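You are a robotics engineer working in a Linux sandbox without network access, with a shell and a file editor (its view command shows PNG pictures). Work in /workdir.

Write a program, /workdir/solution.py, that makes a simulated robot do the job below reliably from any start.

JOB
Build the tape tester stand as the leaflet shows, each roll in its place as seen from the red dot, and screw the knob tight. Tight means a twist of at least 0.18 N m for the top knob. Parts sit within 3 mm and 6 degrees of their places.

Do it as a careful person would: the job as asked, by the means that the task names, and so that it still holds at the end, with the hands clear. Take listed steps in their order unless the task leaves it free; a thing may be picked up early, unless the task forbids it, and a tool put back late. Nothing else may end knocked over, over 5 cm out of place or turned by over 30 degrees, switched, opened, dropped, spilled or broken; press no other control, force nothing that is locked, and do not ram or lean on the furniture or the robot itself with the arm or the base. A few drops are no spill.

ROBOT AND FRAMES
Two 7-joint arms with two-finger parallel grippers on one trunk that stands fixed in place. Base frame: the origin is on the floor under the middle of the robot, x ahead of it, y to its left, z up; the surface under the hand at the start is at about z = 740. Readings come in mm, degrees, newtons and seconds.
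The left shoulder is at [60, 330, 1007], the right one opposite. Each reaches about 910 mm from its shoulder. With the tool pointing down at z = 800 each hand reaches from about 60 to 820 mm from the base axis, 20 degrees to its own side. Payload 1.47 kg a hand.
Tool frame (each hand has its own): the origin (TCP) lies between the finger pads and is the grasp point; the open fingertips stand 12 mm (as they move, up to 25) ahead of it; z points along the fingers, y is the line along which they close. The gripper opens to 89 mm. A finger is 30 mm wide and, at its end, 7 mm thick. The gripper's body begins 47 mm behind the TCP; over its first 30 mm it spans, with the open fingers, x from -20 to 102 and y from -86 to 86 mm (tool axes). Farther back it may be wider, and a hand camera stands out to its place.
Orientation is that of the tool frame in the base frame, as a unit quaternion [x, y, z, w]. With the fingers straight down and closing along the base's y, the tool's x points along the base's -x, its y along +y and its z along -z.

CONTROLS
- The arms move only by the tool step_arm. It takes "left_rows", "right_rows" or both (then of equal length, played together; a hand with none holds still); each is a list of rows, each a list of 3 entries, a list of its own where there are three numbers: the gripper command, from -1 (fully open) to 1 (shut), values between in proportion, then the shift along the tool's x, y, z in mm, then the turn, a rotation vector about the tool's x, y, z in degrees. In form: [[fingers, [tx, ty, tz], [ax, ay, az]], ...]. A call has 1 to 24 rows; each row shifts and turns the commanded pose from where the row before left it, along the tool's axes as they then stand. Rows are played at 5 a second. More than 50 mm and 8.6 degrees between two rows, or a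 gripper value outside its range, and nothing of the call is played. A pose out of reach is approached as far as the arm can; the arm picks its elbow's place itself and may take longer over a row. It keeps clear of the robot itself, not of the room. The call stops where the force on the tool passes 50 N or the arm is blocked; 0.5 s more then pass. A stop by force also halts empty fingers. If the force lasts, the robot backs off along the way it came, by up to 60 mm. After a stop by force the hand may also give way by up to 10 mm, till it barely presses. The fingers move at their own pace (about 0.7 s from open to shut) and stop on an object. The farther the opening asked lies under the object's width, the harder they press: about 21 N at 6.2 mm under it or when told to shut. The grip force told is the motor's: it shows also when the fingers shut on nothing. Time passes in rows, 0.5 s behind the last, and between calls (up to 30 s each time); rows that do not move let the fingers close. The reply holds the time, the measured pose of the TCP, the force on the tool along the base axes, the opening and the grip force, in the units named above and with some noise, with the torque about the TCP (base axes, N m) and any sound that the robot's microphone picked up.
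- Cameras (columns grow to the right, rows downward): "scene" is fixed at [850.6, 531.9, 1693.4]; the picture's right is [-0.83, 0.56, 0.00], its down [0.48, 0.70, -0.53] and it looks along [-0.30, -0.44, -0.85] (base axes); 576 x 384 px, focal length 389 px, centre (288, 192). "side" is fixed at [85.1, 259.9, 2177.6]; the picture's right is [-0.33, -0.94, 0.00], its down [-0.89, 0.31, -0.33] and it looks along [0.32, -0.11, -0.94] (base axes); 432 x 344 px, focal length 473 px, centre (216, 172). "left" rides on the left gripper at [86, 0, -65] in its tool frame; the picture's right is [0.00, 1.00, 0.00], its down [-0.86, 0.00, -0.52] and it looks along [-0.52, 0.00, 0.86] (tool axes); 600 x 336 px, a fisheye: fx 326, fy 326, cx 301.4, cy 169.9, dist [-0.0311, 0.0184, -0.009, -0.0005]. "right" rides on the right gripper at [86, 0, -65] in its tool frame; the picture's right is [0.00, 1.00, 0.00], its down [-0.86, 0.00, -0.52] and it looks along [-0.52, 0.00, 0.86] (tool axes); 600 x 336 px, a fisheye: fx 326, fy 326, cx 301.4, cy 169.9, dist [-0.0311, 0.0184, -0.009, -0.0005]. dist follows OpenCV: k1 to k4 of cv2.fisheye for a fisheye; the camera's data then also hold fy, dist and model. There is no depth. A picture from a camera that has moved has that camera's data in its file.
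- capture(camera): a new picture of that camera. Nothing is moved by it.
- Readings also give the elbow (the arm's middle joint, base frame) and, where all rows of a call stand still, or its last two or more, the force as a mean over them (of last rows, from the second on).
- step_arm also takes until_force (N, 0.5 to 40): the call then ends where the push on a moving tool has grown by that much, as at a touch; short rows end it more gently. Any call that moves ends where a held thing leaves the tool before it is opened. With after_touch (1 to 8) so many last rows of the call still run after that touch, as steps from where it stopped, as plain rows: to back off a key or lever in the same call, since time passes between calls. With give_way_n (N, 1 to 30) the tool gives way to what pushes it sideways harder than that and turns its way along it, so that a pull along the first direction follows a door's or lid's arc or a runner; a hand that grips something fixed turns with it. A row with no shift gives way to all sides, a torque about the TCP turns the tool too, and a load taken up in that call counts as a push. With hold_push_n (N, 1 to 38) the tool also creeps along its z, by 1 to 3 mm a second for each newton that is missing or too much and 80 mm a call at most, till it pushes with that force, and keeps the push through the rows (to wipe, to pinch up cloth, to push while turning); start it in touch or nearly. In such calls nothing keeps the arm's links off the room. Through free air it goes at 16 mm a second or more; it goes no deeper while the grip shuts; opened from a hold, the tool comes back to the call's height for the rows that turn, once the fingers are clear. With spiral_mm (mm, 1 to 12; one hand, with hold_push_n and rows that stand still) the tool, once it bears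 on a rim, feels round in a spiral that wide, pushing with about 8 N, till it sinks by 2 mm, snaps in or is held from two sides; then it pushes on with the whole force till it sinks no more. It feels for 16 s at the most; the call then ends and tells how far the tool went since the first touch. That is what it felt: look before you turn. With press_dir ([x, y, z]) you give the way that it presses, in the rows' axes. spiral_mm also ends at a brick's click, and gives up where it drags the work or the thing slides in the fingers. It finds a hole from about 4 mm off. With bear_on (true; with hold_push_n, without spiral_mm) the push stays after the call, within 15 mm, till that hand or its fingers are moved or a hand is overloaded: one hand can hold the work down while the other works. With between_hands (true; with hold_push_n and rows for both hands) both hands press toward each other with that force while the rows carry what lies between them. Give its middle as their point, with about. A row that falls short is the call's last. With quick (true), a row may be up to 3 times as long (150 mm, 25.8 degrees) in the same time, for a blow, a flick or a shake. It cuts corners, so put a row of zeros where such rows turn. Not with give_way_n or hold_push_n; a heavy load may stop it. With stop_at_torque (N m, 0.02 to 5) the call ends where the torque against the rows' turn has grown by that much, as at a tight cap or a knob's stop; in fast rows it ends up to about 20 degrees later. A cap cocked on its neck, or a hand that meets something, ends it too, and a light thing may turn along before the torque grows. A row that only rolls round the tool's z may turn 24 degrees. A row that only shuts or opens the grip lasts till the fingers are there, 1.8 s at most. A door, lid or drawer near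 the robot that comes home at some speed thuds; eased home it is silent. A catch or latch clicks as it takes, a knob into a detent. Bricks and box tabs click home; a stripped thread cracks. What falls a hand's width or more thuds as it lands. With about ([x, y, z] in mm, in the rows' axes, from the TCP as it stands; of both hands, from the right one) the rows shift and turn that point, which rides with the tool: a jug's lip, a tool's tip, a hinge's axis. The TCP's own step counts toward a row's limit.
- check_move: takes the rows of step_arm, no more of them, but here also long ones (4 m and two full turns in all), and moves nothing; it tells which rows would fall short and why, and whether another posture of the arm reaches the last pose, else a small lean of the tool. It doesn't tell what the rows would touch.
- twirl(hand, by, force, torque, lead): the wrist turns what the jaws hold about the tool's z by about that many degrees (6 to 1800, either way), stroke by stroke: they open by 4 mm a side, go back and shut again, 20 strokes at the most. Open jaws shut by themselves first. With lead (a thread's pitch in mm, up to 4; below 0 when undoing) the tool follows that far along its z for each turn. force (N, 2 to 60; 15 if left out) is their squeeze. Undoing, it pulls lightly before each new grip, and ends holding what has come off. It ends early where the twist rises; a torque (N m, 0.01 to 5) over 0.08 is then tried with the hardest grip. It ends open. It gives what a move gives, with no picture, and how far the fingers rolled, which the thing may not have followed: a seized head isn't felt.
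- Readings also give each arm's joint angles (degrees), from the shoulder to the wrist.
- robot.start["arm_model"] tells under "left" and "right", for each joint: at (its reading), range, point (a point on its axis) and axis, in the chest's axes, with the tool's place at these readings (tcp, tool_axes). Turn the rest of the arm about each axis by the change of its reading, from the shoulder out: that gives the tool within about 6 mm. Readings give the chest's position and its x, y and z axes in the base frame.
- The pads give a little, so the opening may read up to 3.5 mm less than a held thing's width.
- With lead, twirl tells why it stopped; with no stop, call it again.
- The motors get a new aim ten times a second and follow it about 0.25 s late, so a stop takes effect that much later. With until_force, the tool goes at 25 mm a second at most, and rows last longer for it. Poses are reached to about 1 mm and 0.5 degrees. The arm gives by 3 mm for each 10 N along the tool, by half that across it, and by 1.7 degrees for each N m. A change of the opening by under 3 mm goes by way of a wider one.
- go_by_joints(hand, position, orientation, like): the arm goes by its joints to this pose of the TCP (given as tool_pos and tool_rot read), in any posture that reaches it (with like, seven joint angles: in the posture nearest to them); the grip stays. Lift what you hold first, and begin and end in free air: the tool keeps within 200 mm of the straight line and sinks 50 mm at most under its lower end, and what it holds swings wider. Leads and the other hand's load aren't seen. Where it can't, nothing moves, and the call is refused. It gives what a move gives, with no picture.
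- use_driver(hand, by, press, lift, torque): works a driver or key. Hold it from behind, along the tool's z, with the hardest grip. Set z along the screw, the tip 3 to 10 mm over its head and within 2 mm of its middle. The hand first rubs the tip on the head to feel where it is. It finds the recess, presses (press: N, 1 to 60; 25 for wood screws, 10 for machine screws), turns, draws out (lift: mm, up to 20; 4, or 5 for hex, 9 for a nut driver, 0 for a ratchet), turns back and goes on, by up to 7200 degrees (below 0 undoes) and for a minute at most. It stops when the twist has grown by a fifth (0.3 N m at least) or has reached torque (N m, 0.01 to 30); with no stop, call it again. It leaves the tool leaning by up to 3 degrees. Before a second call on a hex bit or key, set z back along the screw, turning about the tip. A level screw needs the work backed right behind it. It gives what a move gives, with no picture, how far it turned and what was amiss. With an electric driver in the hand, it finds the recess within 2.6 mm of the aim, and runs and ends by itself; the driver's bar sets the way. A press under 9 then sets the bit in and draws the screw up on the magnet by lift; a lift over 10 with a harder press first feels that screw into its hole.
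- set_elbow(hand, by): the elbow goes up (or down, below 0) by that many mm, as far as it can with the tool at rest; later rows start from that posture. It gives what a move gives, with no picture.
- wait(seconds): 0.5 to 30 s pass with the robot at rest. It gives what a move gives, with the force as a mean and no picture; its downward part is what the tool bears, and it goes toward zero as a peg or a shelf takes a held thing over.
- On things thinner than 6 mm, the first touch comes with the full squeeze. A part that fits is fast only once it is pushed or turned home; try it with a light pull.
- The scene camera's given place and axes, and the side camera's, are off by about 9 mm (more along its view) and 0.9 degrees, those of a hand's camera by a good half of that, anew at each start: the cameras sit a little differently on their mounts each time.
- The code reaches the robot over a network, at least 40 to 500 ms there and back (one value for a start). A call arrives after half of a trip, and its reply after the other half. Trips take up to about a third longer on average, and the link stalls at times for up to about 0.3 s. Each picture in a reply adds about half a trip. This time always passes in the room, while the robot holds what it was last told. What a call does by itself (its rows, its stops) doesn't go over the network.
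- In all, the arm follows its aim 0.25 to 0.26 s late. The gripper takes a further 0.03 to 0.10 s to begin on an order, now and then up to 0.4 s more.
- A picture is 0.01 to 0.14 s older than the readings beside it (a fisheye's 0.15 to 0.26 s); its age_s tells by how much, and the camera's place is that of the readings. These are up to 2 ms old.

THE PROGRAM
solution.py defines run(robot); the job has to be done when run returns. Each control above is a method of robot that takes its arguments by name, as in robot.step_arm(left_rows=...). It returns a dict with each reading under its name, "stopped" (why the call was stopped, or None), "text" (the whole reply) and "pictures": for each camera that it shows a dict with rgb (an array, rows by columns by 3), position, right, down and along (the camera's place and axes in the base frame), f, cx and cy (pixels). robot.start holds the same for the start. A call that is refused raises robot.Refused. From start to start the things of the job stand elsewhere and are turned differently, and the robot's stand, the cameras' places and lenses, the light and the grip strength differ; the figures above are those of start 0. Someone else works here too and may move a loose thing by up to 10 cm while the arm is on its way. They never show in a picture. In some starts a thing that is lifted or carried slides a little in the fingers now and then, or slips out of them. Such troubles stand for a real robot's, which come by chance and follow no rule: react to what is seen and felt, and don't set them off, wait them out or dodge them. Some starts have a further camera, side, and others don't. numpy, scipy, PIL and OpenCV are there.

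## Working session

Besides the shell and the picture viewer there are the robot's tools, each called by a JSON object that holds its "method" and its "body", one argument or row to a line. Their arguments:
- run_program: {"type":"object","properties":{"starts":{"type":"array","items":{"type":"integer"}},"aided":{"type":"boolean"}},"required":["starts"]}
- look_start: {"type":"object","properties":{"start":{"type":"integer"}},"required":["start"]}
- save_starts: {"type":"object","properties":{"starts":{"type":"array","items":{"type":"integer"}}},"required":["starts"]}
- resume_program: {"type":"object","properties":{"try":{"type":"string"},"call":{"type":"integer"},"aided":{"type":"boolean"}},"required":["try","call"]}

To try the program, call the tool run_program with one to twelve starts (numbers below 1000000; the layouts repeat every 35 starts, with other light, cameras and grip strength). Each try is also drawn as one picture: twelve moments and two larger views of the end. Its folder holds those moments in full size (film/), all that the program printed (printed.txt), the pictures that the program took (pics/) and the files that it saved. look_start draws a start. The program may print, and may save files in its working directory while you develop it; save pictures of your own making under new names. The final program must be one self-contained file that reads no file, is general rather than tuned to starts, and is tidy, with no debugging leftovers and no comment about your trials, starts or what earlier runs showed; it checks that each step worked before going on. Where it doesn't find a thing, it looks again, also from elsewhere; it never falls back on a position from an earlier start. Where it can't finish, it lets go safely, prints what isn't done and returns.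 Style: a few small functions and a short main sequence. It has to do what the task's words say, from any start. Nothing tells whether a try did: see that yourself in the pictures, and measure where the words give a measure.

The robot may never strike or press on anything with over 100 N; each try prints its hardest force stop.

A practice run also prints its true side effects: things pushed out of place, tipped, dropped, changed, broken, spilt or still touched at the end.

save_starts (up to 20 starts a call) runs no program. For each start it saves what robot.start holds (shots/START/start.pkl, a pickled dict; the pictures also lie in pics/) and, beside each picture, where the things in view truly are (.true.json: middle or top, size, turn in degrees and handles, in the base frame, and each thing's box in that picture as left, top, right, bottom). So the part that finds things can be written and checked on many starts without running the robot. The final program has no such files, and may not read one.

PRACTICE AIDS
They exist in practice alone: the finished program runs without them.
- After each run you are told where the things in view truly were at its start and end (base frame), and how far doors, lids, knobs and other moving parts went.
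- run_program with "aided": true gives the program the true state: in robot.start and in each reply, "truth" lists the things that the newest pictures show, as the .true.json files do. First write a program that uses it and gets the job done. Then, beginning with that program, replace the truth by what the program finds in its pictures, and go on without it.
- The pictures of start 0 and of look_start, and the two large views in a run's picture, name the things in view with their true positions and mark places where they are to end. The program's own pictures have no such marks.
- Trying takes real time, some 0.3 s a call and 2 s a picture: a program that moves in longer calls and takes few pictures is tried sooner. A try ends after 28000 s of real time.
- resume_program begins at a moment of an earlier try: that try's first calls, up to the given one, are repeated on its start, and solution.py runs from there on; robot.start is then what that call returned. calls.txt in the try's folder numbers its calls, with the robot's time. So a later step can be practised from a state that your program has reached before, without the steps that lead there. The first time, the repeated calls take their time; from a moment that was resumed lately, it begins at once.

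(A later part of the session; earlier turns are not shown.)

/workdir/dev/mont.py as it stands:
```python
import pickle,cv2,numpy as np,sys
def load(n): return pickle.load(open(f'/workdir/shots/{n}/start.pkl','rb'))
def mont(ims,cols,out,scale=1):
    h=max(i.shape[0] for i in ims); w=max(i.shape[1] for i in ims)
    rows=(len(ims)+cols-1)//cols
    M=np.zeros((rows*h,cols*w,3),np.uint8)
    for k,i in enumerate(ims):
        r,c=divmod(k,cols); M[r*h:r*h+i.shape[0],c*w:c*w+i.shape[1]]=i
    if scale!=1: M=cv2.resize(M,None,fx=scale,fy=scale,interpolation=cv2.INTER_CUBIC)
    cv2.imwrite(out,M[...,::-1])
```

View /workdir/view/a.png

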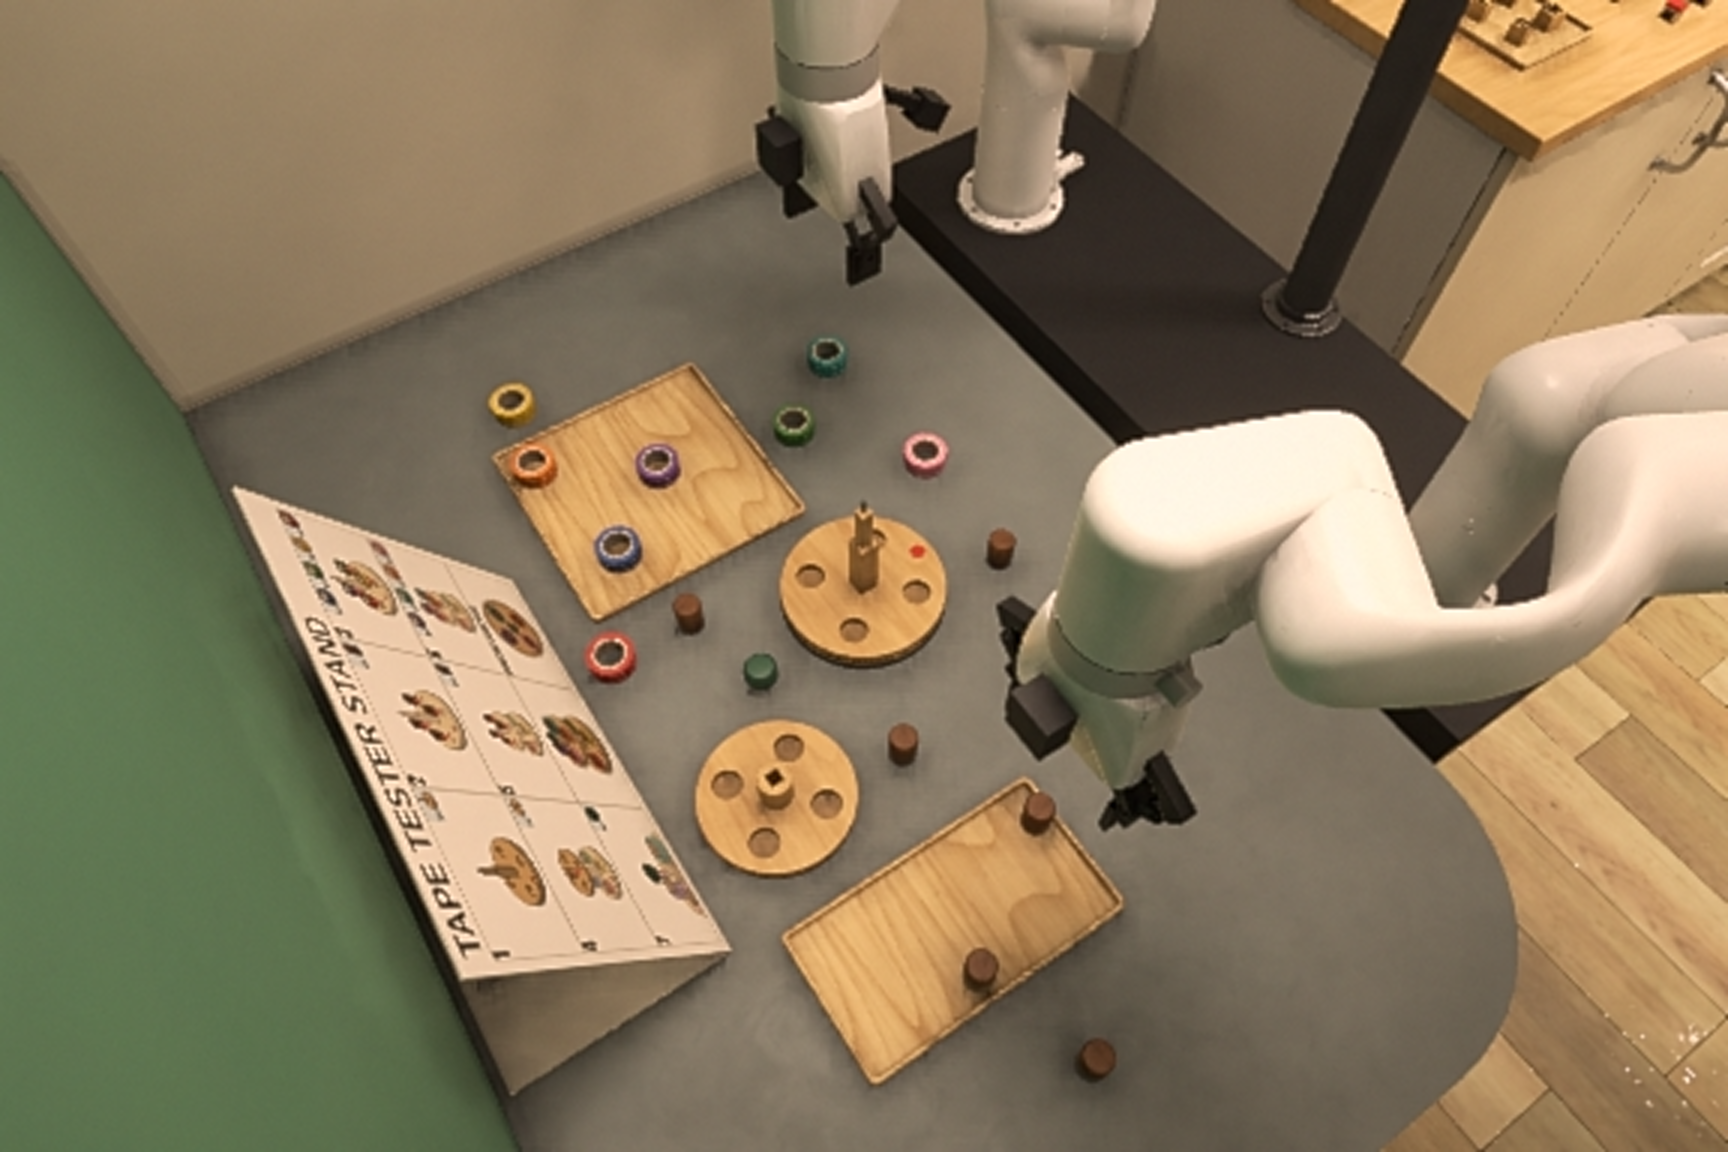

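View /workdir/view/b.png

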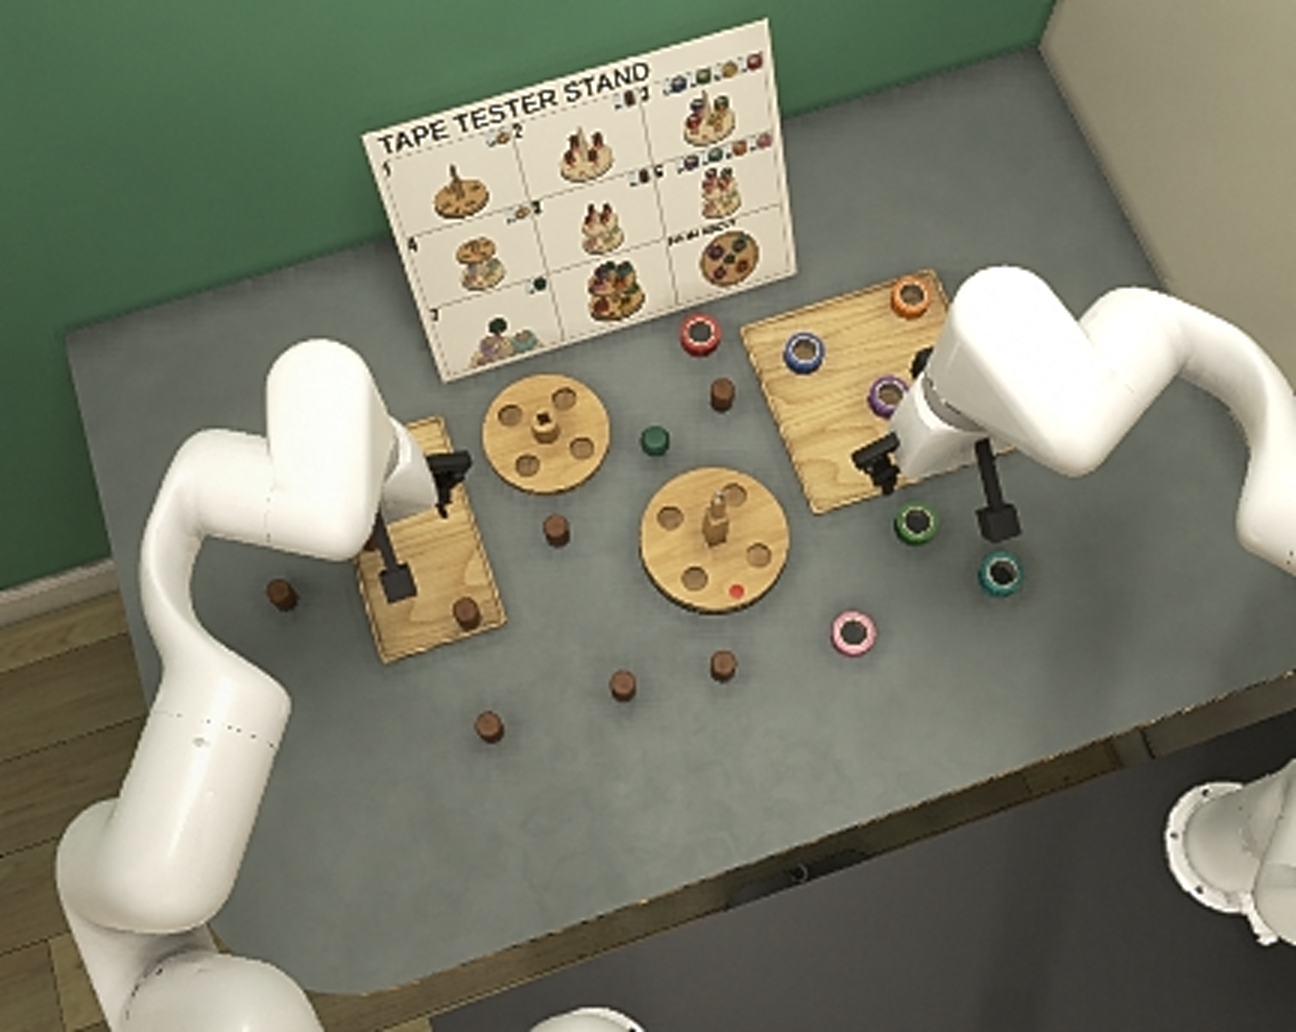

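View /workdir/view/c.png

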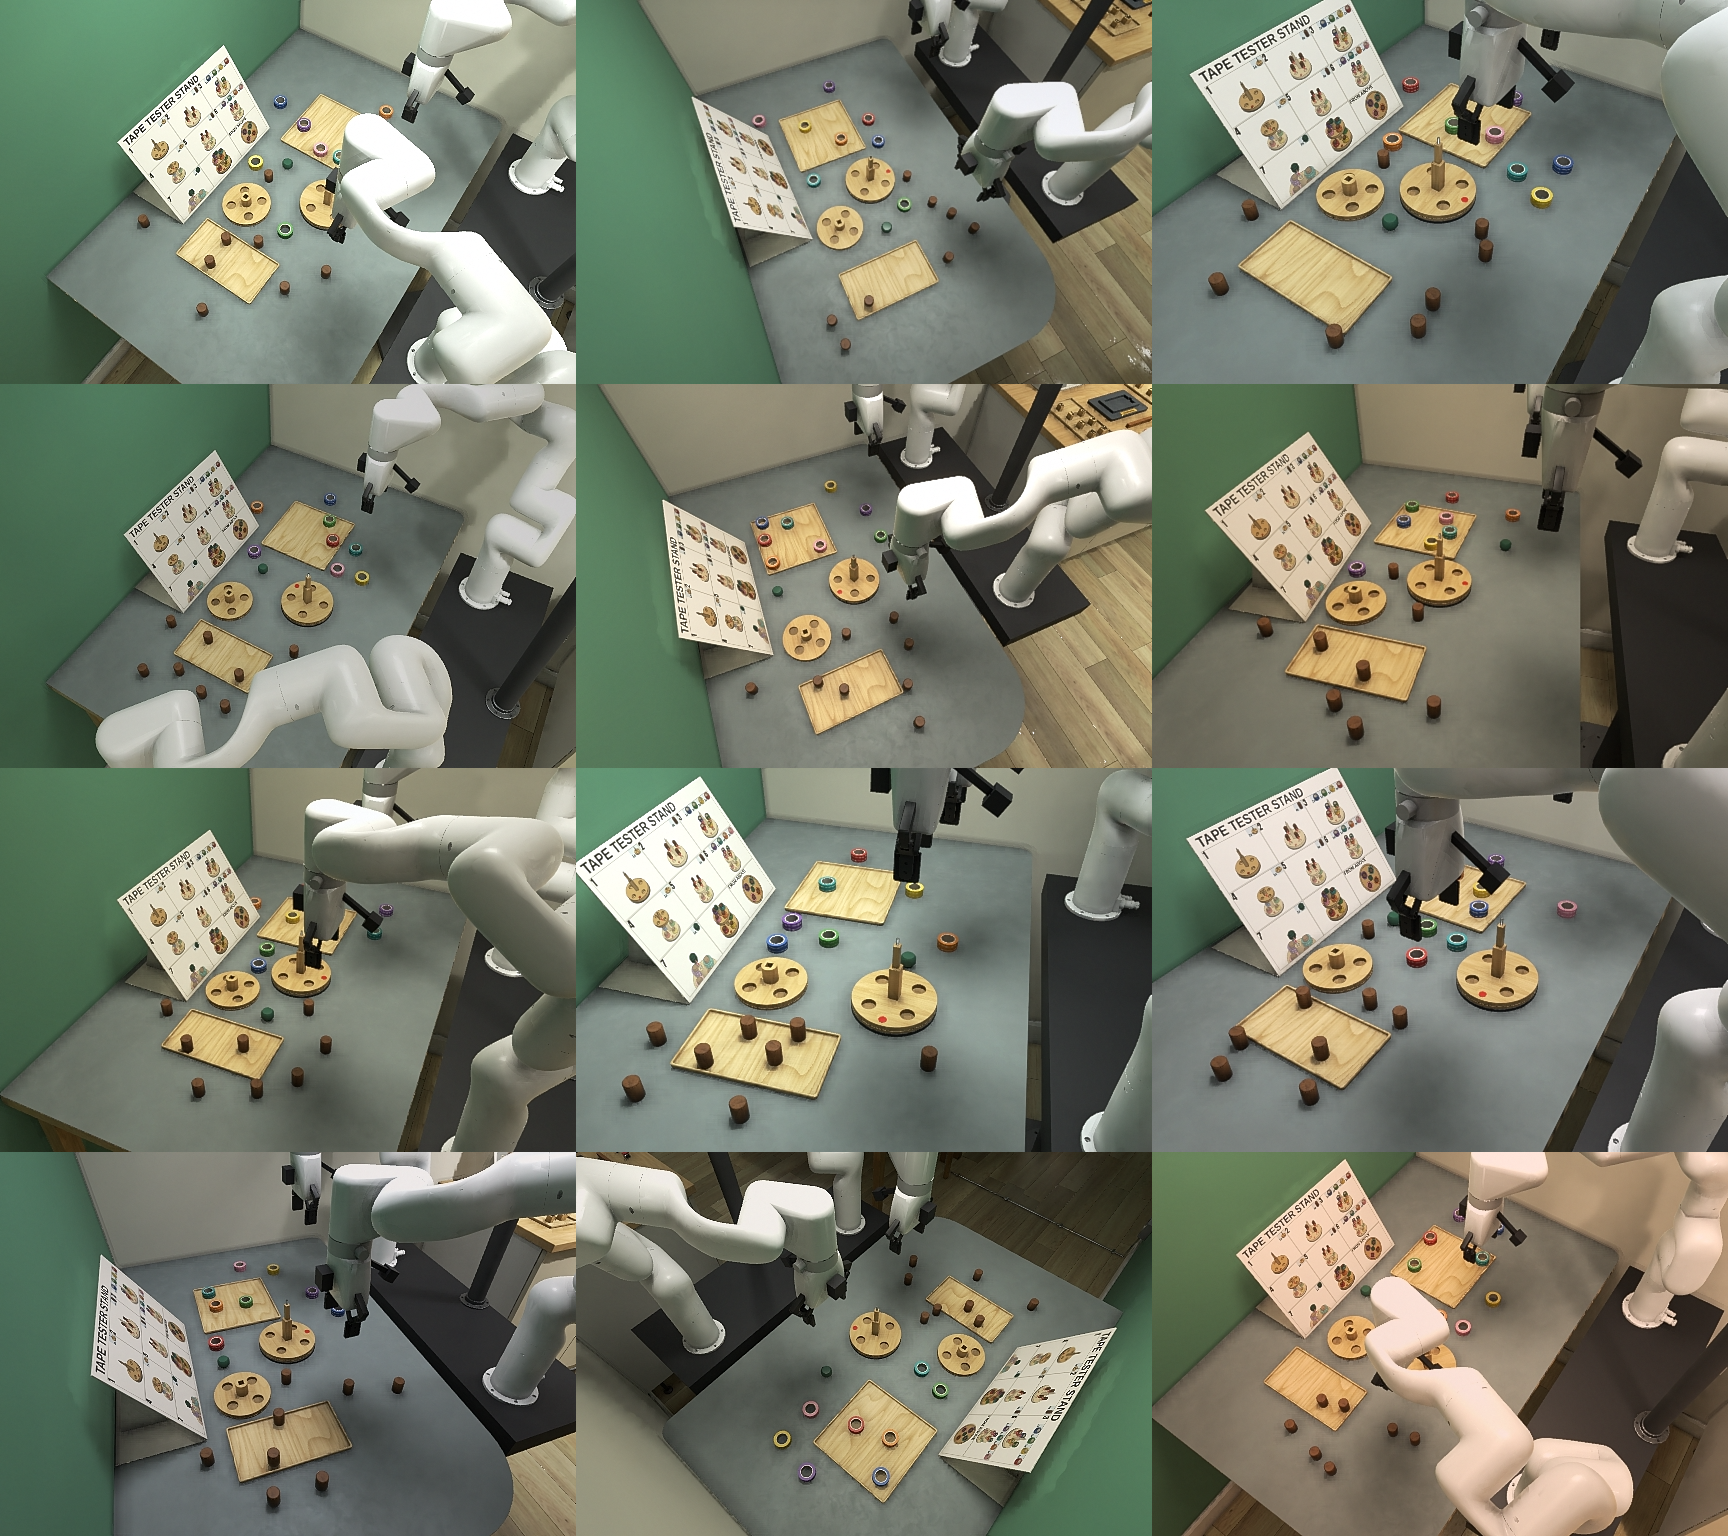

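```bash
cd /workdir; cat >> dev/mont.py <<'E'
import json,glob
def truth(n):
    out={}
    for f in glob.glob(f'/workdir/shots/{n}/pics/*.true.json'):
        for t in json.load(open(f))['things']:
            out[(t['name'],tuple(t['centre']))]=t
    return list(out.values())
E
python3 - <<'E'
import sys; sys.path.insert(0,'dev')
from mont import *
import collections
A=collections.defaultdict(list)
for i in range(35):
    T=truth(i)
    for t in T: A[t['name']].append(t['centre']+t['size']+[t['tilt']])
    print(i,len(T),[(t['name'][:6],t['centre'],t['yaw']) for t in T if 'roll' not in t['name'] and 'peg' not in t['name']])
for k,v in A.items():
    v=np.array(v); print(k,len(v),v.min(0),v.max(0))
E
```

```text
0 16 [('tester', [523.0, 44.0, 817.0], -88.0), ('round ', [699.0, 175.0, 765.0], -90.0)]
1 16 [('tester', [504.0, 101.0, 817.0], 10.0), ('round ', [695.0, 229.0, 765.0], -91.0)]
2 16 [('tester', [609.0, 55.0, 817.0], -90.0), ('round ', [759.0, 164.0, 765.0], -89.0)]
3 16 [('tester', [559.0, 105.0, 817.0], -90.0), ('round ', [707.0, 206.0, 765.0], -91.0)]
4 16 [('tester', [500.0, -26.0, 817.0], 58.0), ('round ', [709.0, 80.0, 765.0], -94.0)]
5 16 [('tester', [508.0, 109.0, 817.0], 114.0), ('round ', [704.0, 231.0, 765.0], -92.0)]
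6 16 [('tester', [586.0, -27.0, 817.0], -91.0), ('round ', [755.0, 88.0, 765.0], -90.0)]
7 16 [('tester', [559.0, -45.0, 817.0], -90.0), ('round ', [699.0, 75.0, 765.0], -90.0)]
8 16 [('tester', [440.0, 124.0, 817.0], 174.0), ('round ', [679.0, 130.0, 765.0], -90.0)]
9 16 [('tester', [417.0, 107.0, 817.0], -178.0), ('round ', [708.0, 236.0, 765.0], -91.0)]
10 16 [('tester', [536.0, -2.0, 817.0], -82.0), ('round ', [699.0, 142.0, 765.0], -90.0)]
11 16 [('tester', [454.0, 12.0, 817.0], -65.0), ('round ', [690.0, 126.0, 765.0], -87.0)]
12 16 [('tester', [469.0, 187.0, 817.0], -126.0), ('round ', [697.0, 226.0, 765.0], -82.0)]
13 16 [('tester', [546.0, 25.0, 817.0], -106.0), ('round ', [739.0, 115.0, 765.0], -86.0)]
14 16 [('tester', [505.0, -22.0, 817.0], 55.0), ('round ', [734.0, 87.0, 765.0], -88.0)]
15 16 [('tester', [405.0, 11.0, 817.0], 119.0), ('round ', [693.0, 131.0, 765.0], -88.0)]
16 16 [('tester', [508.0, -100.0, 817.0], -80.0), ('round ', [699.0, 25.0, 765.0], -90.0)]
17 16 [('tester', [495.0, 165.0, 817.0], -148.0), ('round ', [693.0, 209.0, 765.0], 94.0)]
18 16 [('tester', [504.0, -31.0, 817.0], -95.0), ('round ', [741.0, 59.0, 765.0], -92.0)]
19 16 [('tester', [518.0, 21.0, 817.0], 81.0), ('round ', [705.0, 87.0, 765.0], -91.0)]
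20 16 [('tester', [554.0, -12.0, 817.0], -90.0), ('round ', [686.0, 138.0, 765.0], -88.0)]
21 16 [('tester', [498.0, 10.0, 817.0], 102.0), ('round ', [681.0, 54.0, 765.0], -87.0)]
22 16 [('tester', [582.0, 3.0, 817.0], -84.0), ('round ', [749.0, 125.0, 765.0], -90.0)]
23 16 [('tester', [530.0, -59.0, 817.0], -97.0), ('round ', [702.0, 77.0, 765.0], -90.0)]
24 16 [('tester', [533.0, 109.0, 817.0], 174.0), ('round ', [757.0, 184.0, 765.0], -89.0)]
25 16 [('tester', [548.0, 106.0, 817.0], -89.0), ('round ', [699.0, 225.0, 765.0], -90.0)]
26 16 [('tester', [421.0, -23.0, 817.0], -45.0), ('round ', [696.0, 82.0, 765.0], -89.0)]
27 16 [('tester', [594.0, -104.0, 817.0], -95.0), ('round ', [749.0, 25.0, 765.0], -90.0)]
28 16 [('tester', [502.0, -19.0, 817.0], -6.0), ('round ', [699.0, 85.0, 765.0], -92.0)]
29 16 [('tester', [422.0, 19.0, 817.0], 120.0), ('round ', [614.0, 96.0, 765.0], -92.0)]
30 16 [('tester', [530.0, -4.0, 817.0], -95.0), ('round ', [699.0, 125.0, 765.0], -90.0)]
31 16 [('tester', [477.0, -26.0, 817.0], -29.0), ('round ', [699.0, 25.0, 765.0], -90.0)]
32 16 [('tester', [609.0, 5.0, 817.0], -90.0), ('round ', [749.0, 125.0, 765.0], -90.0)]
33 16 [('tester', [453.0, -45.0, 817.0], -105.0), ('round ', [703.0, 78.0, 765.0], -92.0)]
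34 16 [('tester', [485.0, 200.0, 817.0], -85.0), ('round ', [686.0, 175.0, 765.0], -89.0)]
tester stand foot 35 [ 405. -104.  817.  156.  156.  155.    0.] [609. 200. 817. 156. 156. 155.   0.]
wooden peg 245 [ 332. -125.  759.   26.   26.   38.    0.] [925. 562. 763.  26.  26.  38.   0.]
red tester roll 35 [ 346. -497.  750.   43.   43.   20.    0.] [832. 131. 754.  43.  43.  20.   0.]
yellow tester roll 35 [ 350. -430.  750.   43.   43.   20.    0.] [766.  99. 754.  43.  43.  20.   0.]
green tester roll 35 [ 358. -488.  750.   43.   43.   20.    0.] [822. 237. 754.  43.  43.  20.   0.]
blue tester roll 35 [ 339. -468.  750.   43.   43.   20.    0.] [839.  15. 754.  43.  43.  20.   0.]
round shelf 35 [614.  25. 765. 135. 135.  51.   0.] [759. 236. 765. 135. 135.  51.   0.]
pink tester roll 35 [ 380. -558.  750.   43.   43.   20.    0.] [864.  45. 754.  43.  43.  20.   0.]
orange tester roll 35 [ 370. -537.  750.   43.   43.   20.    0.] [851. 107. 754.  43.  43.  20.   0.]
teal tester roll 35 [ 343. -485.  750.   43.   43.   20.    0.] [774.  62. 754.  43.  43.  20.   0.]
```

```bash
cd /workdir; cat > dev/explore1.py <<'E'
import numpy as np, pickle
from scipy.spatial.transform import Rotation as Rot
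def down(yaw=0,pitch=0):
    return Rot.from_euler('z',yaw,degrees=True)*Rot.from_euler('y',-pitch,degrees=True)*Rot.from_quat([0,1,0,0])
class Arm:
    def __init__(s,robot,side):
        s.robot=robot;s.side=side;s.g=-1;s.take(robot.start)
    def take(s,r):
        s.r=r;s.p=np.array(r[s.side+'_tool_pos']);s.R=Rot.from_quat(r[s.side+'_tool_rot']);return r
    def go(s,p,R,**kw):
        p=np.array(p,float);d=p-s.p;rv=(s.R.inv()*R).as_rotvec()
        n=int(max(1,np.ceil(np.linalg.norm(d)/45),np.ceil(np.degrees(np.linalg.norm(rv))/8)))
        rows=[];Rc=s.R
        for i in range(n):
            rows.append([s.g,Rc.inv().apply(d/n).tolist(),np.degrees(rv/n).tolist()]);Rc=Rc*Rot.from_rotvec(rv/n)
        for i in range(0,n,24):
            r=s.take(s.robot.step_arm(**{s.side+'_rows':rows[i:i+24]},**kw))
        print(s.side,'go',p,'->',s.p,np.degrees((s.R.inv()*R).as_rotvec()).round(2),r['stopped'],list(r['pictures']),r['time_s'])
        return r
def run(robot):
    L=Arm(robot,'left');R=Arm(robot,'right')
    out=[]
    def shot(a):
        robot.wait(seconds=0.5)
        r=robot.capture(camera=a.side);out.append(r);print(list(r['pictures']), r[a.side+'_tool_pos'])
    r=L.go([450,450,1050],down());print(r['text'])
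    R.go([640,50,1050],down(0,25));shot(R)
    R.go([720,50,980],down(0,20));shot(R)
    for y in (-60,50,160):
        R.go([780,y,960],down(0,20));shot(R)
        R.go([760,y,880],down(0,20));shot(R)
    R.go([600,44,980],down(0,0))
    R.go([523,44,980],down(0,0));shot(R)
    R.go([523,44,930],down(0,0));shot(R)
    R.go([650,175,930],down(0,0));
    R.go([699,175,840],down(0,0));shot(R)
    R.go([640,60,900],down(0,0));shot(R)
    pickle.dump(out,open('shots.pkl','wb'))
E
cp dev/explore1.py solution.py
```

```text
(no output)
```

{"method": "run_program", "body": {
  "starts": [0],
  "aided": true
}}

```text
start 0: the program crashed; ended at 5 s after 4 calls; force stops 0; side effects: none; picture: runs/003_start0/film.png
truly, at the start (base frame, mm): tester stand foot middle [523.0, 44.0, 817.0], turned -88.0 degrees; wooden peg middle [527.0, 314.0, 763.0], turned -164.0 degrees; red tester roll middle [756.0, -23.0, 750.0], turned 89.0 degrees; wooden peg middle [644.0, 390.0, 763.0], turned -135.0 degrees; yellow tester roll middle [704.0, -351.0, 750.0], turned 175.0 degrees; wooden peg middle [406.0, 326.0, 759.0], turned 48.0 degrees; green tester roll middle [471.0, -166.0, 750.0], turned -62.0 degrees; wooden peg middle [585.0, 199.0, 759.0], turned -97.0 degrees; blue tester roll middle [696.0, -124.0, 754.0], turned 29.0 degrees; round shelf middle [699.0, 175.0, 765.0], turned -90.0 degrees; wooden peg middle [390.0, 82.0, 759.0], turned 165.0 degrees; pink tester roll middle [380.0, -57.0, 750.0], turned -41.0 degrees; wooden peg middle [403.0, 185.0, 759.0], turned -131.0 degrees; orange tester roll middle [721.0, -262.0, 754.0], turned -111.0 degrees; wooden peg middle [676.0, -20.0, 759.0], turned 32.0 degrees; teal tester roll middle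 [390.0, -228.0, 750.0], turned 129.0 degrees
truly, at the end (base frame, mm): tester stand foot middle [523.0, 44.0, 817.0], turned -88.0 degrees; wooden peg middle [527.0, 314.0, 763.0], turned -164.0 degrees; red tester roll middle [756.0, -23.0, 750.0], turned 89.0 degrees; wooden peg middle [644.0, 390.0, 763.0], turned -135.0 degrees; yellow tester roll middle [704.0, -351.0, 750.0], turned 175.0 degrees; wooden peg middle [406.0, 326.0, 759.0], turned 48.0 degrees; green tester roll middle [471.0, -166.0, 750.0], turned -62.0 degrees; wooden peg middle [585.0, 199.0, 759.0], turned -97.0 degrees; blue tester roll middle [696.0, -124.0, 754.0], turned 29.0 degrees; round shelf middle [699.0, 175.0, 765.0], turned -90.0 degrees; wooden peg middle [390.0, 82.0, 759.0], turned 165.0 degrees; pink tester roll middle [380.0, -57.0, 750.0], turned -41.0 degrees; wooden peg middle [403.0, 185.0, 759.0], turned -131.0 degrees; orange tester roll middle [721.0, -262.0, 754.0], turned -111.0 degrees; wooden peg middle [676.0, -20.0, 759.0], turned 32.0 degrees; teal tester roll middle [390.0, -228.0, 750.0], turned 129.0 degrees
left go [ 450.  450. 1050.] -> [ 450.3  450.1 1052.4] [0.   0.34 0.  ] None [] 1.4
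time_s: 1.4
left_tool_pos: [450.3, 450.1, 1052.4]
left_tool_rot: [0.0, 1.0, 0.0, 0.003]
left_force: [-0.4, -0.9, 0.7]
left_torque: [0.02, 0.0, 0.01]
left_width: 88.6
left_grasp_force: 0.0
left_joint angles: [76.0, -54.0, -60.4, 113.7, -45.3, 97.1, -157.4]
left_elbow: [53.1, 556.0, 1201.7]
right_tool_pos: [446.5, -122.3, 1026.4]
right_tool_rot: [0.0, 1.0, 0.0, 0.0]
right_force: [0.2, 0.0, 0.1]
right_torque: [0.03, 0.0, 0.01]
right_width: 88.8
right_grasp_force: 0.0
right_joint angles: [42.5, -7.9, -13.3, 115.5, -1.9, 72.2, -150.1]
right_elbow: [78.2, -329.7, 1306.3]
left joints allow a turn about the tool's z of: [30.0, -360.0]
chest position: [-0.1, -0.3, 1007.0]
chest axes: [[1.0, 0.0001, 0.0], [-0.0001, 1.0, 0.0001], [0.0, -0.0001, 1.0]]
right go [ 640.   50. 1050.] -> [ 640.5   50.5 1050.5] [0.14 0.18 0.09] None [] 3.5
Traceback (most recent call last):
  File "solution.py", line 27, in run
    R.go([640,50,1050],down(0,25));shot(R)
                                   ~~~~^^^
  File "solution.py", line 25, in shot
    r=robot.capture(camera=a.side);out.append(r);print(list(r['pictures']), r[a.side+'_tool_pos'])
                                                                            ~^^^^^^^^^^^^^^^^^^^^
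KeyError: 'right_tool_pos'
```

{"method": "run_program", "body": {
  "starts": [0],
  "aided": true
}}

```text
start 0: the program ran to its end; ended at 36 s after 39 calls; force stops 0; side effects: none; picture: runs/004_start0/film.png
truly, at the start (base frame, mm): tester stand foot middle [523.0, 44.0, 817.0], turned -88.0 degrees; wooden peg middle [527.0, 314.0, 763.0], turned -164.0 degrees; red tester roll middle [756.0, -23.0, 750.0], turned 89.0 degrees; wooden peg middle [644.0, 390.0, 763.0], turned -135.0 degrees; yellow tester roll middle [704.0, -351.0, 750.0], turned 175.0 degrees; wooden peg middle [406.0, 326.0, 759.0], turned 48.0 degrees; green tester roll middle [471.0, -166.0, 750.0], turned -62.0 degrees; wooden peg middle [585.0, 199.0, 759.0], turned -97.0 degrees; blue tester roll middle [696.0, -124.0, 754.0], turned 29.0 degrees; round shelf middle [699.0, 175.0, 765.0], turned -90.0 degrees; wooden peg middle [390.0, 82.0, 759.0], turned 165.0 degrees; pink tester roll middle [380.0, -57.0, 750.0], turned -41.0 degrees; wooden peg middle [403.0, 185.0, 759.0], turned -131.0 degrees; orange tester roll middle [721.0, -262.0, 754.0], turned -111.0 degrees; wooden peg middle [676.0, -20.0, 759.0], turned 32.0 degrees; teal tester roll middle [390.0, -228.0, 750.0], turned 129.0 degrees
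truly, at the end (base frame, mm): tester stand foot middle [523.0, 44.0, 817.0], turned -88.0 degrees; wooden peg middle [527.0, 314.0, 763.0], turned -164.0 degrees; red tester roll middle [756.0, -23.0, 750.0], turned 89.0 degrees; wooden peg middle [644.0, 390.0, 763.0], turned -135.0 degrees; yellow tester roll middle [704.0, -351.0, 750.0], turned 175.0 degrees; wooden peg middle [406.0, 326.0, 759.0], turned 48.0 degrees; green tester roll middle [471.0, -166.0, 750.0], turned -62.0 degrees; wooden peg middle [585.0, 199.0, 759.0], turned -97.0 degrees; blue tester roll middle [696.0, -124.0, 754.0], turned 29.0 degrees; round shelf middle [699.0, 175.0, 765.0], turned -90.0 degrees; wooden peg middle [390.0, 82.0, 759.0], turned 165.0 degrees; pink tester roll middle [380.0, -57.0, 750.0], turned -41.0 degrees; wooden peg middle [403.0, 185.0, 759.0], turned -131.0 degrees; orange tester roll middle [721.0, -262.0, 754.0], turned -111.0 degrees; wooden peg middle [676.0, -20.0, 759.0], turned 32.0 degrees; teal tester roll middle [390.0, -228.0, 750.0], turned 129.0 degrees
rot: [-0.001, 1.0, 0.0, 0.001]
left_force: [0.7, 0.3, 0.6]
left_torque: [-0.01, -0.03, 0.01]
left_width: 88.6
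left_grasp_force: 0.0
left_joint angles: [76.2, -53.9, -60.7, 113.5, -45.3, 97.3, -157.4]
left_elbow: [52.9, 556.9, 1200.5]
right_tool_pos: [446.4, -122.2, 1026.4]
right_tool_rot: [0.0, 1.0, 0.0, 0.0]
right_force: [1.0, 0.0, 0.6]
right_torque: [0.01, 0.0, 0.0]
right_width: 88.8
right_grasp_force: 0.1
right_joint angles: [42.5, -7.9, -13.3, 115.5, -1.9, 72.2, -150.1]
right_elbow: [78.2, -329.7, 1306.3]
left joints allow a turn about the tool's z of: [30.0, -360.0]
chest position: [-0.1, -0.2, 1007.0]
chest axes: [[1.0, 0.0, 0.0], [0.0, 1.0, 0.0], [0.0, 0.0, 1.0]]
right go [ 640.   50. 1050.] -> [ 640.2   49.2 1051.7] [ 0.17  0.07 -0.27] None [] 4.7
['stopped', 'text', 'taken', 'truth', 'pictures'] taken
right go [720.  50. 980.] -> [719.9  50.8 980.1] [-0.17  0.04  0.38] None [] 7.9
['stopped', 'text', 'taken', 'truth', 'pictures'] taken
right go [780. -60. 960.] -> [779.1 -58.5 961.2] [ 0.07  0.04 -0.25] None [] 10.4
['stopped', 'text', 'taken', 'truth', 'pictures'] taken
right go [760. -60. 880.] -> [758.3 -60.  878.4] [ 0.04 -0.19  0.23] None [] 13.3
['stopped', 'text', 'taken', 'truth', 'pictures'] taken
right go [780.  50. 960.] -> [7.712e+02 8.000e-01 9.236e+02] [ 0.04 -0.08  0.23] None [] 15.8
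['stopped', 'text', 'taken', 'truth', 'pictures'] taken
right go [760.  50. 880.] -> [766.7  16.6 907.7] [0.13 0.04 0.09] None [] 17.9
['stopped', 'text', 'taken', 'truth', 'pictures'] taken
right go [780. 160. 960.] -> [765.4  19.2 908.4] [0.13 0.04 0.09] None [] 19.9
['stopped', 'text', 'taken', 'truth', 'pictures'] taken
right go [760. 160. 880.] -> [764.5  21.2 908.5] [0.13 0.04 0.09] None [] 21.9
['stopped', 'text', 'taken', 'truth', 'pictures'] taken
right go [600.  44. 980.] -> [600.4  44.9 977.9] [-0.23  0.34 -0.23] None [] 24.7
right go [523.  44. 980.] -> [522.2  44.3 979.3] [ 0.11 -0.34  0.23] None [] 25.7
['stopped', 'text', 'taken', 'truth', 'pictures'] taken
right go [523.  44. 930.] -> [524.3  45.7 930. ] [-0.11  0.11 -0.34] None [] 28.1
['stopped', 'text', 'taken', 'truth', 'pictures'] taken
right go [650. 175. 930.] -> [598.2 122.5 930.7] [0.23 0.23 0.11] None [] 30.9
right go [699. 175. 840.] -> [599.1 121.9 929.9] [0.11 0.23 0.11] None [] 31.7
['stopped', 'text', 'taken', 'truth', 'pictures'] taken
right go [640.  60. 900.] -> [640.1  61.1 899.1] [ 0.    0.11 -0.23] None [] 34.8
['stopped', 'text', 'taken', 'truth', 'pictures'] taken
```

```bash
cd /workdir; ls runs/004_start0 runs/004_start0/pics; python3 - <<'E'
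import sys; sys.path.insert(0,'dev')
from mont import *
import glob
S=pickle.load(open(glob.glob('runs/004_start0/**/shots.pkl',recursive=True)[0],'rb'))
ims=[s['pictures']['right']['rgb'] for s in S]
mont(ims[:4],2,'view/a.png',1.6)
mont(ims[4:5]+ims[8:],2,'view/b.png',1.6)
print(S[0]['taken'])
E
```

```text
runs/004_start0:
calls.txt
film
film.png
pics
printed.txt
shots.pkl
solution.py

runs/004_start0/pics:
000_left.json
000_left.png
000_right.json
000_right.png
000_scene.json
000_scene.png
000_side.json
000_side.png
005_right.json
005_right.png
008_right.json
008_right.png
012_right.json
012_right.png
015_right.json
015_right.png
019_right.json
019_right.png
022_right.json
022_right.png
025_right.json
025_right.png
029_right.json
029_right.png
033_right.json
033_right.png
037_right.json
037_right.png
041_right.json
041_right.png
045_right.json
045_right.png
```

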